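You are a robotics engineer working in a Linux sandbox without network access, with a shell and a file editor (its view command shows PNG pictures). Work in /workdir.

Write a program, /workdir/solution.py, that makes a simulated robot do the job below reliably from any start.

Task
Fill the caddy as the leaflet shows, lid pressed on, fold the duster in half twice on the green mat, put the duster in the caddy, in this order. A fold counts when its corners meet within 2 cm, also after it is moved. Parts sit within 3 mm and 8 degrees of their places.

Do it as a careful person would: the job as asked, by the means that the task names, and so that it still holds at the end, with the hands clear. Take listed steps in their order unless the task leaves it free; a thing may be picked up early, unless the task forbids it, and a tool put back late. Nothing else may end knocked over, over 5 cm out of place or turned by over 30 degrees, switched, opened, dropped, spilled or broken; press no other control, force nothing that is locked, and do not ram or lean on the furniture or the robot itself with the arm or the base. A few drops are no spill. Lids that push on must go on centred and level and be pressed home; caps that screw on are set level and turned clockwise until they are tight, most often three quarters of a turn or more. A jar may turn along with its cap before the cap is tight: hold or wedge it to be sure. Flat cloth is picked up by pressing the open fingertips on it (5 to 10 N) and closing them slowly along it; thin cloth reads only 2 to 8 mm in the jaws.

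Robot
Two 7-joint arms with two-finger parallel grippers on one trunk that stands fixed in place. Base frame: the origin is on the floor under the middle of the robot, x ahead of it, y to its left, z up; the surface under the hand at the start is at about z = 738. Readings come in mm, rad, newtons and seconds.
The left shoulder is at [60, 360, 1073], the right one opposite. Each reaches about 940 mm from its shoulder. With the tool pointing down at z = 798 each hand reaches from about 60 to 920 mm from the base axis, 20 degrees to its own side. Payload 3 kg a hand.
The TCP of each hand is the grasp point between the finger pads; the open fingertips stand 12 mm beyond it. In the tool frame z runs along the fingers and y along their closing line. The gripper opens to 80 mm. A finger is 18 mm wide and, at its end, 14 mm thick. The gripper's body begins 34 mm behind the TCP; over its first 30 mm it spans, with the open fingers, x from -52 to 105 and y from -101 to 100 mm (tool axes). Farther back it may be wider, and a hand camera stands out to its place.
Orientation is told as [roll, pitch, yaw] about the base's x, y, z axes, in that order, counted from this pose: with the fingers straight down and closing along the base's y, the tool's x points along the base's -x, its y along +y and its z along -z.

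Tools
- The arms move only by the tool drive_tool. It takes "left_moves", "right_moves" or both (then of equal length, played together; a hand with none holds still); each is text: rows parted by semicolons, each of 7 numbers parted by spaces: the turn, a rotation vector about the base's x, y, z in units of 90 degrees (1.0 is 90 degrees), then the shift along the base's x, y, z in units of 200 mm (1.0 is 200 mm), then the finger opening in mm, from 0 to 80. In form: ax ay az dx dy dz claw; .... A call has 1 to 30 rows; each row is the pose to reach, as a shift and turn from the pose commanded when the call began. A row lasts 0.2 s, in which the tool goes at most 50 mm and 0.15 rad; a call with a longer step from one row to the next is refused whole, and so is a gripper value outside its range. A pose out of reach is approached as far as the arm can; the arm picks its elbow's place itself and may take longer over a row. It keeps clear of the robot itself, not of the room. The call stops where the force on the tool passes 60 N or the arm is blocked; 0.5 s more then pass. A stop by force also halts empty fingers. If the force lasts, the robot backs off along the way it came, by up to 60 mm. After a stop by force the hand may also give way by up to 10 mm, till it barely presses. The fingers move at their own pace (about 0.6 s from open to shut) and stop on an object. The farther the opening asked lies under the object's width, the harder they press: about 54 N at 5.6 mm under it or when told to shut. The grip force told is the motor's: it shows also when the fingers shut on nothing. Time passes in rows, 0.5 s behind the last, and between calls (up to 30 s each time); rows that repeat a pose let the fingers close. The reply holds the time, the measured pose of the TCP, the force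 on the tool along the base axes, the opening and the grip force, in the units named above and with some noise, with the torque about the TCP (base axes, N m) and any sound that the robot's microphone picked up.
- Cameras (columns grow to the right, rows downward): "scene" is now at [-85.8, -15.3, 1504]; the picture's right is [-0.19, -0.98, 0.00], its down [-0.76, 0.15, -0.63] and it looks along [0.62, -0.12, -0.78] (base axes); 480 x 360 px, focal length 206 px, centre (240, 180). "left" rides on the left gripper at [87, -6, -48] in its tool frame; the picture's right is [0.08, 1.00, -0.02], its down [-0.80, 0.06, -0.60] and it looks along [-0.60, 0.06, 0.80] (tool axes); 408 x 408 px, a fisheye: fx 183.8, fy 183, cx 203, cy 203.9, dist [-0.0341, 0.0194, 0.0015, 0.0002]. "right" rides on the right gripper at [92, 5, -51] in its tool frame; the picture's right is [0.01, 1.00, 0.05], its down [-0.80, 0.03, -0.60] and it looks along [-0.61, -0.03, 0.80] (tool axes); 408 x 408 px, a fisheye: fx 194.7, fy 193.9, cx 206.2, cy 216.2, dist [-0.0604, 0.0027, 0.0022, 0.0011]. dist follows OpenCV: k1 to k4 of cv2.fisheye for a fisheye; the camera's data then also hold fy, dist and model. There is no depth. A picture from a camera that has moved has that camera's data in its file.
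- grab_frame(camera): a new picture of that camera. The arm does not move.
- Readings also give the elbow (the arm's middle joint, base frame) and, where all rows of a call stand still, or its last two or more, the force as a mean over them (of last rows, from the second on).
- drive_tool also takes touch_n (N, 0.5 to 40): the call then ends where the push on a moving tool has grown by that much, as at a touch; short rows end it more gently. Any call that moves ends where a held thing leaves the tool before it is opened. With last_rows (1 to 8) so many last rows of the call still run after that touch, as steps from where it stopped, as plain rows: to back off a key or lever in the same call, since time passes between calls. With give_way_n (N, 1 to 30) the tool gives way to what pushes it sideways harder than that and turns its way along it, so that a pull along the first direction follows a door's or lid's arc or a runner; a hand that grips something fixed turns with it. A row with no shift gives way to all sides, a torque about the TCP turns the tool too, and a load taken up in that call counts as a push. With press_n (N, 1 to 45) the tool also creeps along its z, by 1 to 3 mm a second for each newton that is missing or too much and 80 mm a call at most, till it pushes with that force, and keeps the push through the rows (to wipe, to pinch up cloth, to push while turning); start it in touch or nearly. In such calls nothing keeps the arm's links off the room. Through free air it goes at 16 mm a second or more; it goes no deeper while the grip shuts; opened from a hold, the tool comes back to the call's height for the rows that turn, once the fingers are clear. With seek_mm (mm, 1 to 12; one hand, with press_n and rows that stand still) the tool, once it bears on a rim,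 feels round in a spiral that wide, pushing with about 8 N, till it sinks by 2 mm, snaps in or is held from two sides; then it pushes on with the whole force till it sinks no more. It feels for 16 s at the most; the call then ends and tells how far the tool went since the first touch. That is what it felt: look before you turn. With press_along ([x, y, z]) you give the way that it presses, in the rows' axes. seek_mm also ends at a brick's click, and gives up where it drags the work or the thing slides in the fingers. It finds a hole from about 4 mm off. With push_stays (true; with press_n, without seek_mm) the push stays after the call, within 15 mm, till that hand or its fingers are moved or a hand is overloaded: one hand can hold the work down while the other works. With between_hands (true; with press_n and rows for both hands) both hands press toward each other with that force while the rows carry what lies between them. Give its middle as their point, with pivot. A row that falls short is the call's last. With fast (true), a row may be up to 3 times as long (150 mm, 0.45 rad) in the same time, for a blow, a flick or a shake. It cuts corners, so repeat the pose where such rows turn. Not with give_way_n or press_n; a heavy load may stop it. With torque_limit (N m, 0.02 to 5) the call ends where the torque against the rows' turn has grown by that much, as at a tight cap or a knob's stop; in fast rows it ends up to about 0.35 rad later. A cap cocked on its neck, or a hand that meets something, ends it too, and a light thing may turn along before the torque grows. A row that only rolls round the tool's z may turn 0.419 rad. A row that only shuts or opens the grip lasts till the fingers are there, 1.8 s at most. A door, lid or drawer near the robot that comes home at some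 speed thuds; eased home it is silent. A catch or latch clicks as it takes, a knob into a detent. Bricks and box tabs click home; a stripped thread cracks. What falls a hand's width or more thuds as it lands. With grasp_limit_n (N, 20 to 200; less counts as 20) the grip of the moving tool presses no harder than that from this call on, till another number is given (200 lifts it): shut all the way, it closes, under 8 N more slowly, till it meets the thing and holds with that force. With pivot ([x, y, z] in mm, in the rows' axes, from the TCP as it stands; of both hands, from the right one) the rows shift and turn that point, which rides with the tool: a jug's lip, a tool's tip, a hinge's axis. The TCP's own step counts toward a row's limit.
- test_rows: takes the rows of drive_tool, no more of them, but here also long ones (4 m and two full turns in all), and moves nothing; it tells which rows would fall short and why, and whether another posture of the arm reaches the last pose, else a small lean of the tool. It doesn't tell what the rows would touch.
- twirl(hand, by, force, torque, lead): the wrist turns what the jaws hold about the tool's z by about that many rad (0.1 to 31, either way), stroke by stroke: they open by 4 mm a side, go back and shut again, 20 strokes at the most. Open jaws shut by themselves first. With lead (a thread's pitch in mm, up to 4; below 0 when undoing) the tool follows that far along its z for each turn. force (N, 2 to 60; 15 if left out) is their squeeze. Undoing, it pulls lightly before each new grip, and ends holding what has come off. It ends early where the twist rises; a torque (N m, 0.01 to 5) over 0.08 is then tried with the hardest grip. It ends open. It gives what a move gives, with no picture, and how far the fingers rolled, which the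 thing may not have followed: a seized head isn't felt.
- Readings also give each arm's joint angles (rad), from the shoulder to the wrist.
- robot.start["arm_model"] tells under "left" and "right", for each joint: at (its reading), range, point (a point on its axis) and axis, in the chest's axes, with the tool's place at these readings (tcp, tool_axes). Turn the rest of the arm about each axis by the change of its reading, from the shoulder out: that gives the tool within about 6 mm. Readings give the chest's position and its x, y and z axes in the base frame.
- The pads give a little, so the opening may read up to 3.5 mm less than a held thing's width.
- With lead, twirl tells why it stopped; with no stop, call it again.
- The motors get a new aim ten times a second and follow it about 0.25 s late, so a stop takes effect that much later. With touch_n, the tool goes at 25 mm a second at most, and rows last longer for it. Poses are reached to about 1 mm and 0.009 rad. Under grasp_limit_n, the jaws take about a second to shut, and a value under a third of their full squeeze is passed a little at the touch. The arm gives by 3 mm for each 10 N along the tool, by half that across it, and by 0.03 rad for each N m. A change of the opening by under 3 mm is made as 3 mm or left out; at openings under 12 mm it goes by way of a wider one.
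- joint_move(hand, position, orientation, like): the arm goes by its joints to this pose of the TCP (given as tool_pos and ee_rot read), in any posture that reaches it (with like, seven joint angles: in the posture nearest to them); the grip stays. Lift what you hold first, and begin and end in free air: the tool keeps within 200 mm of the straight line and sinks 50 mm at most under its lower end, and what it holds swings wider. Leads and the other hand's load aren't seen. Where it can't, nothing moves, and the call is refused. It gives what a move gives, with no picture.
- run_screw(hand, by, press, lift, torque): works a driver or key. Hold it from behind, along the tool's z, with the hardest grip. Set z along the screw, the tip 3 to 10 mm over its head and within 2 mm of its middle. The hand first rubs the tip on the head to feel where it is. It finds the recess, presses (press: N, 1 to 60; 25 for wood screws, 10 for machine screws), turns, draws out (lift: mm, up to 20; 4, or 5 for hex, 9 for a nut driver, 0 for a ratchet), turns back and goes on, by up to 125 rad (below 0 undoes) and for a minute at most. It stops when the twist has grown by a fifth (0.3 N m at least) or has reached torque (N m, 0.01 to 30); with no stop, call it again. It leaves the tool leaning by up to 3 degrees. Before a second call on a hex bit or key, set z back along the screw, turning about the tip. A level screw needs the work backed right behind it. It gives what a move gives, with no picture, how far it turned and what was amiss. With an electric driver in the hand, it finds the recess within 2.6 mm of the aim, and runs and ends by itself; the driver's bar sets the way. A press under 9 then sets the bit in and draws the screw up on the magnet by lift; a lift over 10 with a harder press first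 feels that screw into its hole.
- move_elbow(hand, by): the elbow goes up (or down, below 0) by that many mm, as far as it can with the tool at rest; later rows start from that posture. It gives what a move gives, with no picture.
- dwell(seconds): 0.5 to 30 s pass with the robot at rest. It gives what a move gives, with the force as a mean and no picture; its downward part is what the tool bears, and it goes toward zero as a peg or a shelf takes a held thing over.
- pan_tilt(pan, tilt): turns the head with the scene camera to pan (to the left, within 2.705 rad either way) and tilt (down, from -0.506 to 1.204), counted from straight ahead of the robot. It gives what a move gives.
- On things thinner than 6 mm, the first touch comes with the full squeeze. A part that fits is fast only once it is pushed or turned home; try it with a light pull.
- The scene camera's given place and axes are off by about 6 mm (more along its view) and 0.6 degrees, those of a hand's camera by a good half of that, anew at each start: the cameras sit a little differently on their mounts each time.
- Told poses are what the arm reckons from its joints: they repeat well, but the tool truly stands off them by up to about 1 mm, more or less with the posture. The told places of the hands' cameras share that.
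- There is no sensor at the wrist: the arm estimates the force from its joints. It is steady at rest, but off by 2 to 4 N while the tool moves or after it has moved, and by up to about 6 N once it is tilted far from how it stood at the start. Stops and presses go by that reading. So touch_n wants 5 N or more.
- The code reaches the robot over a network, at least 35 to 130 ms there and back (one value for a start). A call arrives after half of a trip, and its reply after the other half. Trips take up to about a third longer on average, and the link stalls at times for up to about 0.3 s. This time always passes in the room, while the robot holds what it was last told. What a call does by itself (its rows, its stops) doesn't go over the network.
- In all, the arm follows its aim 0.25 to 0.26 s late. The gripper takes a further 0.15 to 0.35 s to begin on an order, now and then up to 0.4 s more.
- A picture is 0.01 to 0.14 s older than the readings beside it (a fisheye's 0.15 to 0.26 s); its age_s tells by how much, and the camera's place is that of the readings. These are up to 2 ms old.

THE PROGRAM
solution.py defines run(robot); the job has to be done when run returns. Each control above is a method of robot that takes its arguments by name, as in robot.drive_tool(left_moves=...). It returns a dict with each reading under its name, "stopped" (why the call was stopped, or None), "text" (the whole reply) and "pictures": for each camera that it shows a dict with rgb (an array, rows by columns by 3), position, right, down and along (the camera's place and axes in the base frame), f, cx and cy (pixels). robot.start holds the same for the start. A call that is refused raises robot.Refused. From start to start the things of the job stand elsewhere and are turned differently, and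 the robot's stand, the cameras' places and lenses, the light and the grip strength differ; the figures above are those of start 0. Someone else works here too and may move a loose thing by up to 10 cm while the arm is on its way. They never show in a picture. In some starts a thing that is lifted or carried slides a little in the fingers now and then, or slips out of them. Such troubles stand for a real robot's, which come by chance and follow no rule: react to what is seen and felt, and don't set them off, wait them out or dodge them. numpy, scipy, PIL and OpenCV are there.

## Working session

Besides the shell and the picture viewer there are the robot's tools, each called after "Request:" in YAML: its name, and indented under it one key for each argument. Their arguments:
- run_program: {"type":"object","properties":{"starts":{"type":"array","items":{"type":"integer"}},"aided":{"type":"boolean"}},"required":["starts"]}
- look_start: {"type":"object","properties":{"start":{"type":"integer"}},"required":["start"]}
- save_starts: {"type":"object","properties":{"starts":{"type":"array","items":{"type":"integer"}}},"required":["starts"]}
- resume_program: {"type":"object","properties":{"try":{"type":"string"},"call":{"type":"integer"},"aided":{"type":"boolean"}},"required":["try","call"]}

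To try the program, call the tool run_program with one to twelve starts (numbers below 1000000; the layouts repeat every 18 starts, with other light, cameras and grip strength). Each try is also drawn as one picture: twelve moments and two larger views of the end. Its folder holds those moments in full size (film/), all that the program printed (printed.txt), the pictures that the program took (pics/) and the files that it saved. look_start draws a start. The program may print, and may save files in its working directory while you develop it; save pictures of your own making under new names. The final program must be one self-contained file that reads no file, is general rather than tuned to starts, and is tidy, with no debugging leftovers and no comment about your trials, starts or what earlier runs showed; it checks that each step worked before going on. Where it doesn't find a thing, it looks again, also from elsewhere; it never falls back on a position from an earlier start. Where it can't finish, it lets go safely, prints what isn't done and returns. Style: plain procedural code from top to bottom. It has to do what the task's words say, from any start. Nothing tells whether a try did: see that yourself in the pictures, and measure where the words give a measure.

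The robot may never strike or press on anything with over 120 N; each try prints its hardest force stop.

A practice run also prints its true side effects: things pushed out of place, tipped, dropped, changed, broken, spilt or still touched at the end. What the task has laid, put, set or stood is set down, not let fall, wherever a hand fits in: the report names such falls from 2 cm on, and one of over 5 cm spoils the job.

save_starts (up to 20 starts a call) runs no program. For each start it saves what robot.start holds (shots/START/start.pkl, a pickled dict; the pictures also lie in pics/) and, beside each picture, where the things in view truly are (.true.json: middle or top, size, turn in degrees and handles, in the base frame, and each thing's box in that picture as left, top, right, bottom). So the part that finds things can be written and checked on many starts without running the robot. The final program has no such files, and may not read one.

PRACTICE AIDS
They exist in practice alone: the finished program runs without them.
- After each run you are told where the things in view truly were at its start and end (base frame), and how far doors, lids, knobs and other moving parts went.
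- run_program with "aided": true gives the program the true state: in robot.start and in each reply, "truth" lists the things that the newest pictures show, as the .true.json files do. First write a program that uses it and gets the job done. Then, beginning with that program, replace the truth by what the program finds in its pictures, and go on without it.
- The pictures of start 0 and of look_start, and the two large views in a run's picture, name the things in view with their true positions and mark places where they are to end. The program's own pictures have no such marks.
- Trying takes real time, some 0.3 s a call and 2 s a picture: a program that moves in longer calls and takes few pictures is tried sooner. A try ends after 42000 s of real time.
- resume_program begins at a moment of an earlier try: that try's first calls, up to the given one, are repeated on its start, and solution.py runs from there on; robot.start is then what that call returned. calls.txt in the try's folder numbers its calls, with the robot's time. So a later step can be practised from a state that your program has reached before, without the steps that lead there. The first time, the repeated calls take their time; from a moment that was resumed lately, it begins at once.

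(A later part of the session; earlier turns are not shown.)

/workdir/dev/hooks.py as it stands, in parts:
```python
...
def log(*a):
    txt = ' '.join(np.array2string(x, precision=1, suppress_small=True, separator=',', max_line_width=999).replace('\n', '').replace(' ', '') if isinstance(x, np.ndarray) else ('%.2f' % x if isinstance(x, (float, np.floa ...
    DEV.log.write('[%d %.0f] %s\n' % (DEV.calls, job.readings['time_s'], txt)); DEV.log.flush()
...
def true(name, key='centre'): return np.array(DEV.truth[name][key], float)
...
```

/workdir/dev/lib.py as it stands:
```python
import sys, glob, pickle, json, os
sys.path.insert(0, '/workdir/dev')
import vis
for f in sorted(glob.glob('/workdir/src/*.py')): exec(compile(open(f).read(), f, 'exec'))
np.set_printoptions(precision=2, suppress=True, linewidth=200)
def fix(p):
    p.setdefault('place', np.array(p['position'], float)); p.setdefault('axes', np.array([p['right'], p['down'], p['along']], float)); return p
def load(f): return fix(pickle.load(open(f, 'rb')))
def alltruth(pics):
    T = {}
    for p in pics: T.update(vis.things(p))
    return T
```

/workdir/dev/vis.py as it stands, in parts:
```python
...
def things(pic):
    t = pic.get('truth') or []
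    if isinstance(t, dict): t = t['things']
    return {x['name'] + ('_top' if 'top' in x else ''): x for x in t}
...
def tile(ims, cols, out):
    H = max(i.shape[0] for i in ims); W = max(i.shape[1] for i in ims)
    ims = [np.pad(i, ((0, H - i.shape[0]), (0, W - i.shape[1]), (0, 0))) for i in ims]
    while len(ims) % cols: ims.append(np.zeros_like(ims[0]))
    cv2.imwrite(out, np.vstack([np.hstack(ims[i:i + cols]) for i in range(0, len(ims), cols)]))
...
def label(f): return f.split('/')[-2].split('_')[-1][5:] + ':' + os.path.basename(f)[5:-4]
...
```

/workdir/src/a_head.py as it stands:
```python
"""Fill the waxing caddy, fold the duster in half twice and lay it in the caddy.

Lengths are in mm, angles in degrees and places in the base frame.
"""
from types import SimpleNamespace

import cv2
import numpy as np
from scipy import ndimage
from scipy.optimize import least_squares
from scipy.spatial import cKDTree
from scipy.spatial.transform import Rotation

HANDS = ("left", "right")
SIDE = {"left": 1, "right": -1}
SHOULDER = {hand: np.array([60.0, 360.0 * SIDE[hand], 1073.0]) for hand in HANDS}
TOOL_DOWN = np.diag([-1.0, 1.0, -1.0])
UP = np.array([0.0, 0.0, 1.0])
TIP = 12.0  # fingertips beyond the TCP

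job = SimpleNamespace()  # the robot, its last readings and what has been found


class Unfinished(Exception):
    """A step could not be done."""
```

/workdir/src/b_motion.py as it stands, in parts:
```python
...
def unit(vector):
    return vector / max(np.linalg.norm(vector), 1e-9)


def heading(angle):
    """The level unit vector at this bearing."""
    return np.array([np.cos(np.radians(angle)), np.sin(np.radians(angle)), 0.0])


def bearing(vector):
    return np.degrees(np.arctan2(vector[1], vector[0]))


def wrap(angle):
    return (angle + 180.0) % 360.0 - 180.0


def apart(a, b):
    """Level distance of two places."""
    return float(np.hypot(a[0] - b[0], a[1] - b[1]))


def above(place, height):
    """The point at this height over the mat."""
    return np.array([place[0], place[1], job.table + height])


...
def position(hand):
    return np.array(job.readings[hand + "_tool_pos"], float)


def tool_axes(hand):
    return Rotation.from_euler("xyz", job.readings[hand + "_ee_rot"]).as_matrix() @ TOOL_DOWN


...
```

View /workdir/tmp/a.png

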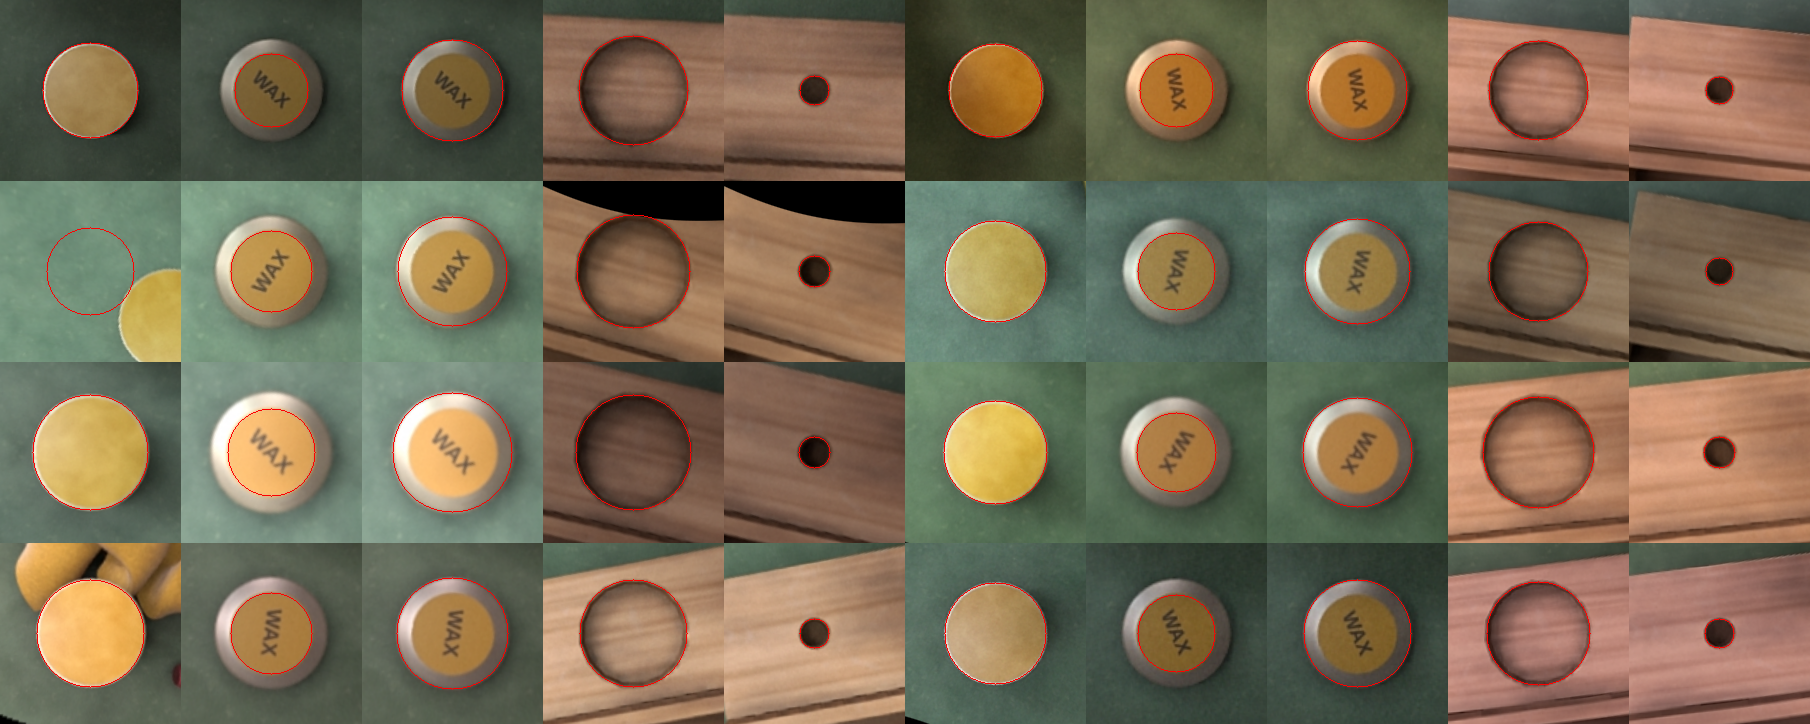

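```bash
cd /workdir && cat > src/c_vision.py <<'EOF'
# ---------------------------------------------------------------- pictures

def take_picture(hand):
    """A picture from a hand camera, with its place, its axes and its tint against the mat's."""
    picture = dict(job.robot.grab_frame(camera=hand)["pictures"][hand])
    picture["tool"] = tool_axes(hand)
    picture.update(corrected_camera(picture, job.camera_error[hand]))
    shade = np.log(cv2.GaussianBlur(picture["rgb"].astype(np.float32), (0, 0), 0.7) + 8)
    picture["tint"] = shade[..., [0, 2]] - shade[..., [1]]
    if hand not in job.mat_tint:
        grid = level_grid(above(position(hand), 0), 350, 8)
        tints = sample(picture, grid, "tint")[in_view(picture, grid) & (sample(picture, grid)[..., 1] > 35)]
        greenness = -tints[:, 0] - 0.3 * tints[:, 1]
        job.mat_tint[hand] = np.median(tints[greenness > np.percentile(greenness, 92) - 0.08], axis=0)
    picture["tint"] -= job.mat_tint[hand]
    return picture


def corrected_camera(picture, error):
    """The camera's place and axes after a shift and a turn (rad), both in tool axes."""
    axes = np.array([picture["right"], picture["down"], picture["along"]], float)
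    return {"place": np.array(picture["position"], float) + picture["tool"] @ error[:3],
            "axes": Rotation.from_rotvec(picture["tool"] @ error[3:]).apply(axes)}


def project(picture, points):
    """Pixels (column, row) of points."""
    local = (points - picture["place"]) @ picture["axes"].T
    radius = np.hypot(local[..., 0], local[..., 1]) + 1e-9
    angle = np.minimum(np.arctan2(radius, local[..., 2]), 1.5)
    scale = angle * np.polyval([*picture["dist"][::-1], 1.0], angle ** 2) / radius
    return local[..., :2] * scale[..., None] * [picture["f"], picture["fy"]] + [picture["cx"], picture["cy"]]


def in_view(picture, points):
    """Which points lie in the lens's circle and are not hidden by the hand."""
    size = np.array(picture["rgb"].shape[1::-1])
    local = (points - picture["place"]) @ picture["tool"]
    inside = np.linalg.norm(project(picture, points) - size / 2, axis=-1) < 0.475 * size.min()
    return inside & (-local[..., 0] < 1.12 * local[..., 2])


def level_grid(centre, half, cell):
    """A square of level points round centre; the first index runs along x, the second along y."""
    steps = np.arange(-round(half / cell), round(half / cell) + 1) * cell
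    x, y = np.meshgrid(centre[0] + steps, centre[1] + steps, indexing="ij")
    return np.stack([x, y, np.full_like(x, centre[2])], -1)


def sample(picture, grid, layer="rgb"):
    """What the picture shows at a grid of points."""
    pixels = project(picture, grid).astype(np.float32)
    return cv2.remap(picture[layer].astype(np.float32), pixels[..., 0], pixels[..., 1], cv2.INTER_LINEAR)


def is_mat(tint):
    return (tint[..., 0] < 0.09) & (np.abs(tint[..., 1]) < 0.16)


def is_yellow(tint):
    return (tint[..., 0] > 0.14) & (tint[..., 1] < -0.16)


def redness(tint):
    return tint[..., 0] + 0.8 * np.minimum(tint[..., 1], 0)


def largest_patch(mask):
    labels, count = ndimage.label(mask)
    return labels == 1 + np.bincount(labels.ravel())[1:].argmax() if count else mask


def peak(score):
    return np.unravel_index(score.argmax(), score.shape)


def correlate(image, kernel):
    return cv2.filter2D(image.astype(np.float32), -1, kernel.astype(np.float32))


def circle_scores(picture, grid, radii):
    """For each radius, how clear (0 to 1) a level circle is round each point of the grid."""
    cell = grid[1, 0, 0] - grid[0, 0, 0]
    view = cv2.GaussianBlur(np.log(sample(picture, grid) + 12), (0, 0), max(0.75 / cell, 0.6))
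    slope = np.gradient(view, axis=0) + 1j * np.gradient(view, axis=1)
    edges = in_view(picture, grid) * (slope ** 2).sum(-1) / ((np.abs(slope) ** 2).sum(-1) + 0.002 * cell)
    offsets = level_grid(np.zeros(3), max(radii) + 4 * cell, cell) @ [1, 1j, 0]
    scores = []
    for radius in radii:
        ring = np.exp(-((np.abs(offsets) - radius) / max(cell, 0.7)) ** 2)
        ring = ring / ring.sum() * np.exp(2j * np.angle(offsets))
        scores.append(correlate(edges.real, ring.real) + correlate(edges.imag, ring.imag))
    return np.array(scores)


def find_circle(picture, near, radius, within):
    """The centre of a level circle of about this radius at the height of near, or None."""
    grid = level_grid(near, within + 1.2 * radius + 4, 0.5)
    scores = circle_scores(picture, grid, np.arange(0.82 * radius, 1.2 * radius, 0.5))
    scores *= np.linalg.norm(grid - near, axis=-1) <= within
    if scores.max() < 0.55:
        return None
    size, i, j = peak(scores)
    window = np.s_[i - 2:i + 3, j - 2:j + 3]
    weight = np.maximum(scores[size][window] - 0.85 * scores.max(), 0)[..., None]
    return (grid[window] * weight).sum((0, 1)) / weight.sum()


EOF
cat > src/d_survey.py <<'EOF'
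# ---------------------------------------------------------------- the work place

def map_work_place(pictures):
    """Find the mat, its free part, the caddy, the duster, the loose parts and what else is in the way."""
    grid = job.grid = level_grid(above((650, -50), 0), 750, CELL)
    views = [(in_view(picture, grid), sample(picture, grid, "tint")) for picture in pictures]
    looks = np.maximum(sum(seen for seen, _ in views), 1)
    free = sum(seen & is_mat(tint) for seen, tint in views) > 0
    free = job.free = largest_patch(ndimage.binary_opening(free, iterations=2))
    if free.sum() * CELL ** 2 < 350 ** 2:
        raise Unfinished("the green mat is not in view")
    corners = cv2.boxPoints(cv2.minAreaRect(grid[free][:, :2].astype(np.float32)))
    job.mat = np.array([above(corner, 0) for corner in corners])
    taken = ~free & (depth_inside(job.mat, grid) > 6)

    if job.caddy is None:
        job.caddy = rough_caddy(grid, free)
    near_mat = ndimage.distance_transform_edt(~free) * CELL < 25
    in_caddy = depth_inside(caddy_outline(), grid) > -15
    likely = taken & (near_mat | in_caddy)
    job.guesses = {}
    for name in ("tin", "lid"):
        level = grid + HEIGHT[name] * UP
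        rings = sum(circle_scores(picture, level, [RADIUS[name]])[0] for picture in pictures)
        yellow = sum(in_view(picture, level) & is_yellow(sample(picture, level, "tint")) for picture in pictures)
        yellow = np.minimum(ndimage.uniform_filter(yellow / looks, 7), 0.6)
        job.guesses[name] = best_places(grid, likely * yellow * rings / (looks + 0.5))
    level = grid + HEIGHT["brush"] / 2 * UP
    red = sum(in_view(picture, level) * redness(sample(picture, level, "tint")) for picture in pictures) / looks
    job.guesses["brush"] = best_places(grid, likely * (ndimage.gaussian_filter(red, 1.2) - 0.5 * ndimage.gaussian_filter(red, 8)))

    yellow = sum(seen & is_yellow(tint) for seen, tint in views) / looks > 0.6
    duster = largest_patch(ndimage.binary_opening(ndimage.binary_closing(taken & yellow), iterations=2))
    job.things = {"duster": grid[::2, ::2][duster[::2, ::2]] + HEIGHT["duster"] * UP}
    taken &= ~in_caddy & ~ndimage.binary_dilation(duster, iterations=3)
    bulky = ndimage.binary_opening(taken, iterations=18)
    bulky = ndimage.binary_dilation(bulky, iterations=18, mask=ndimage.binary_opening(taken, iterations=2))
    inward = ndimage.distance_transform_edt(bulky) * CELL
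    job.things["others"] = (grid + np.minimum(40 + 3 * inward, TALL)[..., None] * UP)[::3, ::3][bulky[::3, ::3]]
    small = ndimage.binary_opening(taken & ~bulky)
    job.things["parts"] = grid[::2, ::2][small[::2, ::2]] + HEIGHT["tin"] * UP


def depth_inside(outline, points):
    """How far points lie inside a convex outline; below zero outside."""
    depths = []
    for corner, following in zip(outline, np.roll(outline, -1, axis=0)):
        normal = unit(np.cross(UP, following - corner))
        depths.append((points - corner) @ normal * np.sign((outline.mean(0) - corner) @ normal))
    return np.min(depths, axis=0)


def rectangle(centre, yaw, length, width):
    return np.array([centre + a * length / 2 * heading(yaw) + b * width / 2 * heading(yaw + 90)
                     for a, b in ((1, 1), (-1, 1), (-1, -1), (1, -1))])


def best_places(grid, score, count=3):
    """The highest peaks of a score, best first."""
    places = []
    for _ in range(count):
        places.append(grid[peak(score)])
        job.dbg = getattr(job, 'dbg', []) + [round(float(score.max()), 2)]
        score = np.where(np.linalg.norm(grid - places[-1], axis=-1) < 60, -1, score)
    return places


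def rough_caddy(grid, free):
    """Middle and yaw of the caddy, as the best rectangle of its size with mat all round it."""
    offsets = level_grid(np.zeros(3), 230, CELL)
    best = (-np.inf,)
    for yaw in range(-90, 90, 4):
        depth = depth_inside(rectangle(np.zeros(3), yaw, *CADDY_SIZE), offsets)
        inside, rim = (depth > 6), (depth < -6) & (depth > -26)
        score = correlate(free, rim / rim.sum() - 4 * inside / inside.sum())
        if score.max() > best[0]:
            best = (score.max(), grid[peak(score)], yaw)
    return SimpleNamespace(centre=best[1], yaw=best[2])


def caddy_outline():
    return rectangle(job.caddy.centre, job.caddy.yaw, *(job.scale * np.array(CADDY_SIZE)))


EOF
python - <<'EOF'
s=open('/workdir/src/a_head.py').read()
s=s.replace('''TIP = 12.0  # fingertips beyond the TCP
''','''TIP = 12.0  # fingertips beyond the TCP
CELL = 3.0  # mesh of the map of the work place
TALL = 290.0  # height assumed for bulky things that are no part of the job

# Usual sizes of the things; the true ones differ by a factor that is measured.
RADIUS = {"tin": 26.0, "lid": 27.0, "label": 19.5, "recess": 27.0, "hole": 7.6}
HEIGHT = {"tin": 39.0, "lid": 11.0, "brush": 21.0, "block": 23.0, "wall": 29.0, "floor": 5.5, "duster": 45.0}
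CADDY_SIZE = (280.0, 210.0)
''')
open('/workdir/src/a_head.py','w').write(s)
EOF
cat >> dev/lib.py <<'EOF'
class FakeRobot:
    def grab_frame(s, camera): return {'pictures': {camera: s.p}}
def retake(f):
    p = pickle.load(open(f, 'rb')); h = 'left' if '_left_' in f else 'right'
    job.robot = FakeRobot(); job.robot.p = p; job.readings = {}
    for k, (pos, ax, op) in p['tools'].items():
        job.readings.update({k + '_tool_pos': pos, k + '_ee_rot': Rotation.from_matrix(ax @ TOOL_DOWN.T).as_euler('xyz'), k + '_grip_width': op})
    if 'state' in p: job.__dict__.update(p['state'])
    return take_picture(h)
def reset():
    job.__dict__.clear(); job.camera_error = {h: np.zeros(6) for h in HANDS}; job.mat_tint = {}; job.table = 738.; job.caddy = None; job.scale = 1.0
def draw_map(pics, f=0.75):
    g = job.grid; im = np.zeros(g.shape); n = np.zeros(g.shape[:2])
    for p in pics: v = in_view(p, g); im += sample(p, g) * v[..., None]; n += v
    im = (im / np.maximum(n, 1)[..., None])[..., ::-1].astype(np.uint8).copy()
    px = lambda q: (int((q[1] - g[0, 0, 1]) / CELL), int((q[0] - g[0, 0, 0]) / CELL))
    im[job.free ^ ndimage.binary_erosion(job.free)] = (0, 255, 0)
    for k, c in (('others', (255, 0, 0)), ('parts', (255, 255, 255)), ('duster', (0, 0, 0))):
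        for q in job.things.get(k, []): im[px(q)[::-1]] = c
    for o in (job.mat, caddy_outline()): cv2.polylines(im, [np.array([px(q) for q in o])], True, (255, 0, 255))
    for k, c in (('tin', (0, 255, 255)), ('lid', (255, 255, 0)), ('brush', (0, 0, 255))): cv2.circle(im, px(job.guesses[k][0]), 14, c, 1)
    return im[::-1, ::-1][50:-70].copy()
EOF
cat > tmp/t3.py <<'EOF'
exec(open('/workdir/dev/lib.py').read())
import time
ims=[]
for d in sorted(glob.glob('runs/034_start*')):
    reset(); fs=sorted(glob.glob(d+'/snap*over.pkl')); T=alltruth([load(f) for f in fs]); job.table=T['green mat_top']['top'][2]
    pics=[retake(f) for f in fs]; t0=time.time(); map_work_place(pics)
    print(d[14:], [round(apart(job.guesses[k][0],T[n]['centre'])) for k,n in (('tin','wax tin'),('lid','tin lid'),('brush','wax brush'))], job.dbg, round(apart(job.caddy.centre,T['caddy_top']['top'])), job.caddy.yaw-90-T['caddy_top']['yaw'], round(time.time()-t0,1))
    ims.append(draw_map(pics))
vis.tile(ims,4,'tmp/a.png')
EOF
python tmp/t3.py
```

```text
12 [478, 244, 5] [0.16, 0.12, 0.11, 0.17, 0.14, 0.12, 0.71, 0.49, 0.31] 46 1.0 2.0
13 [3, 404, 694] [0.42, 0.1, 0.07, 0.21, 0.21, 0.16, 0.3, 0.28, 0.28] 38 -3.0 2.0
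14 [288, 295, 6] [0.16, 0.08, 0.07, 0.15, 0.13, 0.09, 0.8, 0.42, 0.28] 29 0.0 1.9
15 [194, 498, 9] [0.11, 0.07, 0.07, 0.17, 0.15, 0.13, 0.84, 0.54, 0.29] 638 -107.0 1.9
16 [4, 8, 7] [0.4, 0.14, 0.13, 0.3, 0.19, 0.14, 0.74, 0.59, 0.25] 58 2.0 1.9
17 [3, 182, 1] [0.2, 0.11, 0.09, 0.2, 0.13, 0.13, 0.72, 0.21, 0.2] 34 1.0 2.1
3 [746, 6, 724] [0.14, 0.13, 0.09, 0.17, 0.16, 0.12, 0.28, 0.25, 0.24] 62 -1.0 2.1
4 [13, 2, 4] [0.15, 0.12, 0.1, 0.28, 0.18, 0.14, 0.78, 0.44, 0.37] 25 0.0 1.9
5 [2, 254, 2] [0.22, 0.12, 0.09, 0.16, 0.14, 0.13, 0.7, 0.53, 0.24] 689 -90.0 1.9
6 [119, 385, 708] [0.13, 0.09, 0.09, 0.2, 0.13, 0.12, 0.28, 0.25, 0.25] 46 -1.0 2.0
7 [3, 365, 7] [0.38, 0.1, 0.09, 0.22, 0.12, 0.12, 0.62, 0.36, 0.36] 34 -1.0 2.0
9 [209, 423, 707] [0.1, 0.09, 0.06, 0.19, 0.15, 0.09, 0.29, 0.28, 0.28] 38 2.0 1.9
```

View /workdir/tmp/a.png

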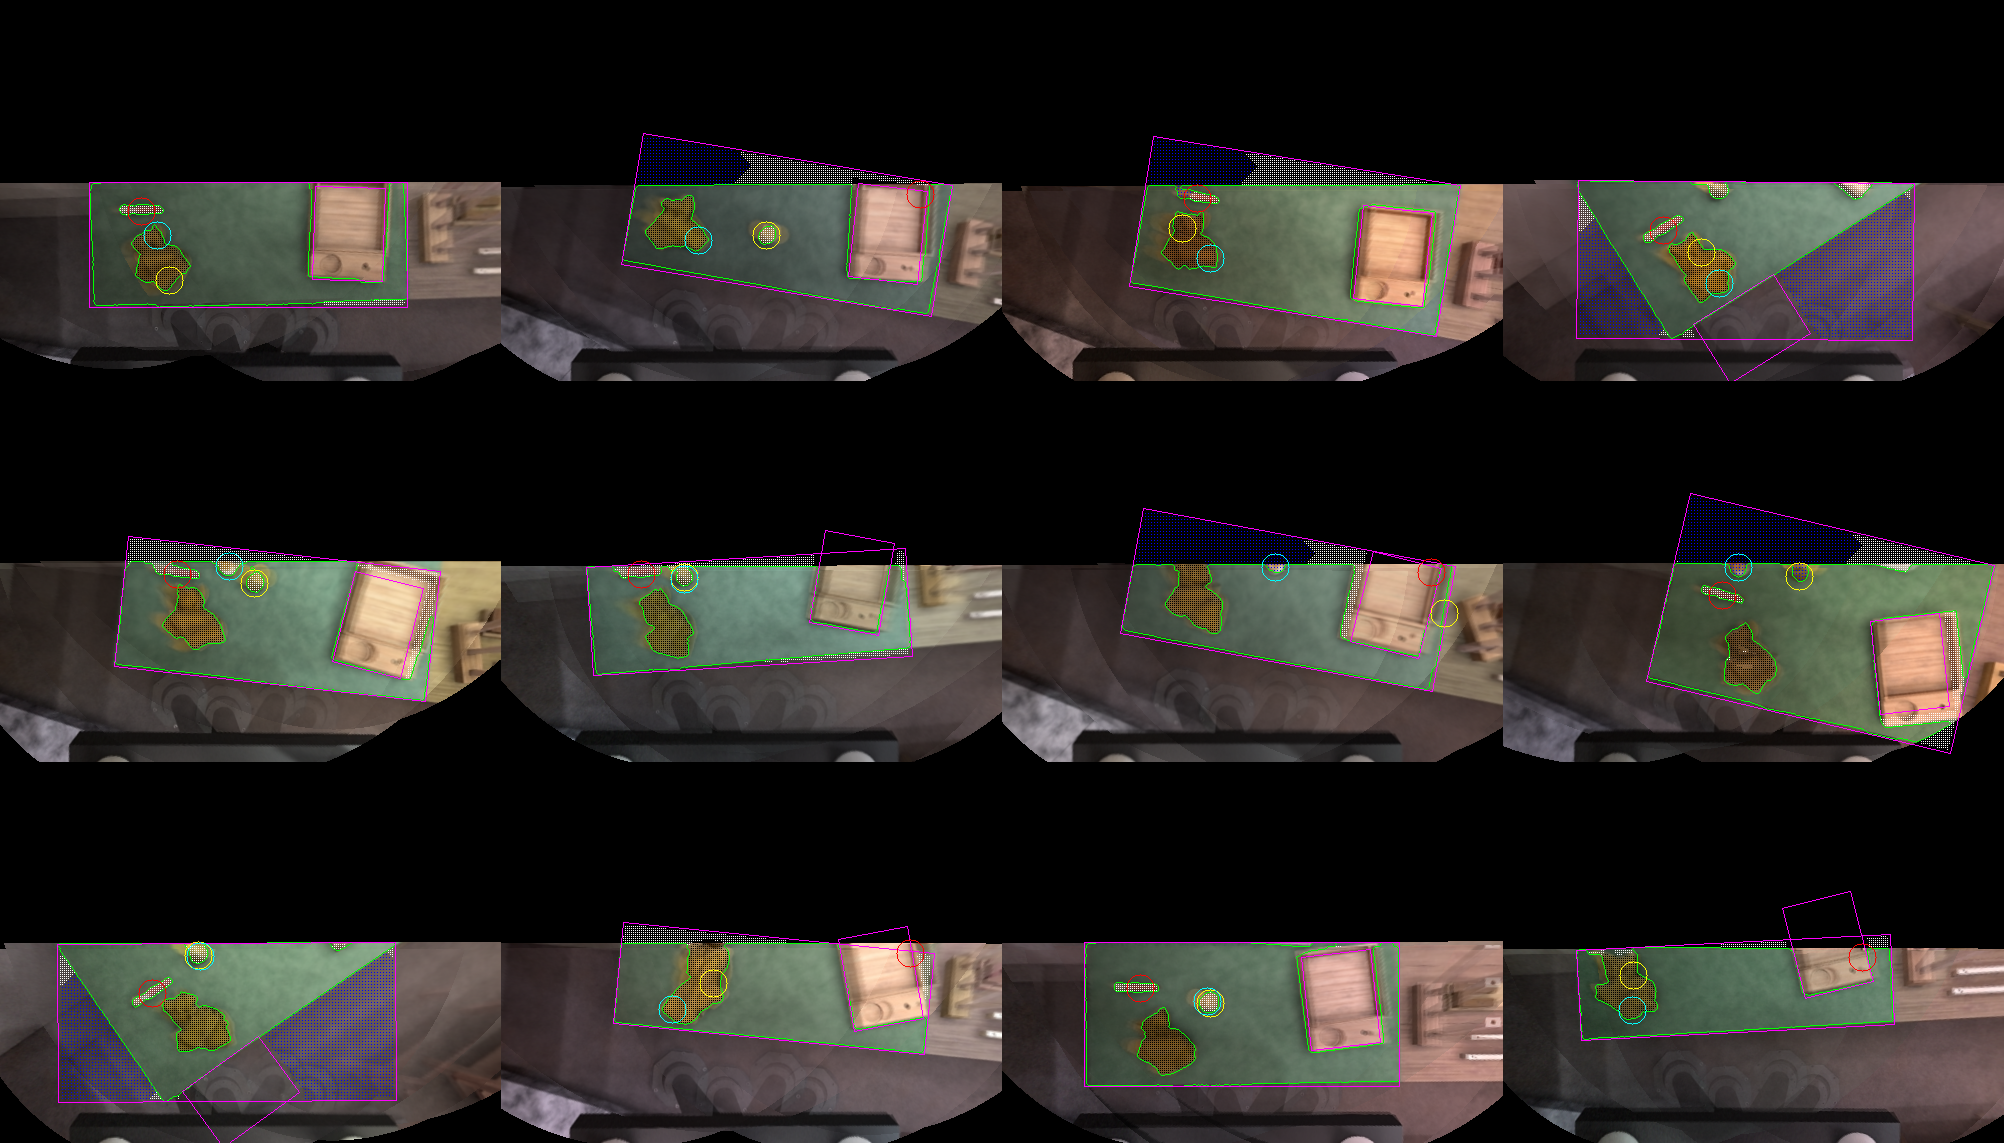

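```bash
cd /workdir && cat > tmp/t4.py <<'EOF'
exec(open('/workdir/dev/lib.py').read())
for s in range(18):
    T=[]
    for f in glob.glob(f'shots/{s}/pics/*.true.json'):
        t=json.load(open(f)); T+= t['things'] if isinstance(t,dict) else t
    m=[t for t in T if t['name']=='green mat'][0]; R=rectangle(np.array(m['top']),m['yaw'],*m['size'])
    o={}
    for t in T:
        if 'foot_top_z' in t and t['foot_top_z'][1]>m['top'][2]+60 and 'waxing' not in t['name']:
            d=-depth_inside(R,np.array(t['centre'])); 
            if d<260: o[t['name']]=min(o.get(t['name'],999),round(d))
    print(s,o,[ (t['name'],t['tilt']) for t in T if t['name'] in('wax tin','tin lid') and t['tilt']])
for d in sorted(glob.glob('runs/034_start*')):
    fs=sorted(glob.glob(d+'/snap*.pkl'))
    if len(fs)<11: continue
    reset(); T=alltruth([load(f) for f in fs]); z=job.table=T['green mat_top']['top'][2]; pics=[retake(f) for f in fs]
    c=np.array(T['caddy']['centre']); a=T['caddy']['yaw']+90; s=T['caddy']['size'][1]/280
    r=find_circle(pics[6],above(c-108*s*heading(a)+43*s*heading(a+90),23*s),27,25); h=find_circle(pics[7],above(c-108*s*heading(a)-54*s*heading(a+90),23*s),7.6,25)
    p=pics[10]; b=T['wax brush']; g=level_grid(above(b['centre'],10),90,0.5); t=sample(p,g,'tint'); red=redness(t); thr=0.6*np.percentile(red,99); m=largest_patch(ndimage.binary_opening(red>thr,iterations=3)); P=g[m]; u=np.linalg.svd(P-P.mean(0),full_matrices=False)[2][0]; u*=np.sign(u@(np.array(b['centre'])-P.mean(0))); al=(P-b['centre'])@u
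    print(d[14:], round(s,3), round(apart(r,h)/s,1), round(wrap(bearing(r-h)-90-a),1), ((r-c)@np.array([heading(a),heading(a+90)]).T/s), 'tin',np.array(T['wax tin']['size'])/s, 'lid',np.array(T['tin lid']['size'])/s,'brush',round(b['size'][2]/s,1), round(thr,2), np.array([al.min(),al.max(),al.mean()-(al.min()+al.max())/2])/s)
EOF
python tmp/t4.py
```

```text
0 {} []
1 {} []
2 {'ladder rung': 68} []
3 {'ladder rung': 65} []
4 {'ladder rung': 70} []
5 {} []
6 {} []
7 {} []
8 {} []
9 {} []
10 {} []
11 {'ladder rung': 70} []
12 {} []
13 {} []
14 {} []
15 {} []
16 {} []
17 {} []
12 1.004 97.1 0.4 [-111.35   38.48] tin [52.81 52.81 38.86] lid [53.81 53.81 10.96] brush 118.6 0.48 [-58.82  11.8    3.03]
14 0.982 97.4 -0.2 [-105.32   46.83] tin [51.93 51.93 38.69] lid [53.96 53.96 10.18] brush 118.1 0.65 [-57.08  14.72   3.06]
16 1.079 98.7 -1.7 [-105.81   45.53] tin [52.85 52.85 38.94] lid [53.77 53.77 11.13] brush 118.7 0.52 [-58.27  14.18   3.17]
17 0.968 97.2 0.6 [-104.22   43.16] tin [52.69 52.69 39.26] lid [53.73 53.73 10.33] brush 118.8 0.58 [-61.68  15.35   3.46]
3 1.104 97.2 -0.3 [-105.24   41.41] tin [52.56 52.56 38.96] lid [54.37 54.37 10.87] brush 118.7 0.53 [-62.55  14.77   3.37]
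4 1.075 96.8 -0.2 [-105.63   44.48] tin [53.02 53.02 39.07] lid [53.95 53.95 11.16] brush 119.1 0.53 [-55.17  17.46   3.08]
6 1.029 97.3 -0.5 [-102.53   43.88] tin [52.5  52.5  38.89] lid [54.44 54.44 10.69] brush 118.6 0.48 [-61.75  16.14   3.36]
7 1.011 97.1 0.5 [-104.38   40.06] tin [52.44 52.44 38.59] lid [54.42 54.42 10.88] brush 118.7 0.44 [-61.86  12.92   3.12]
```

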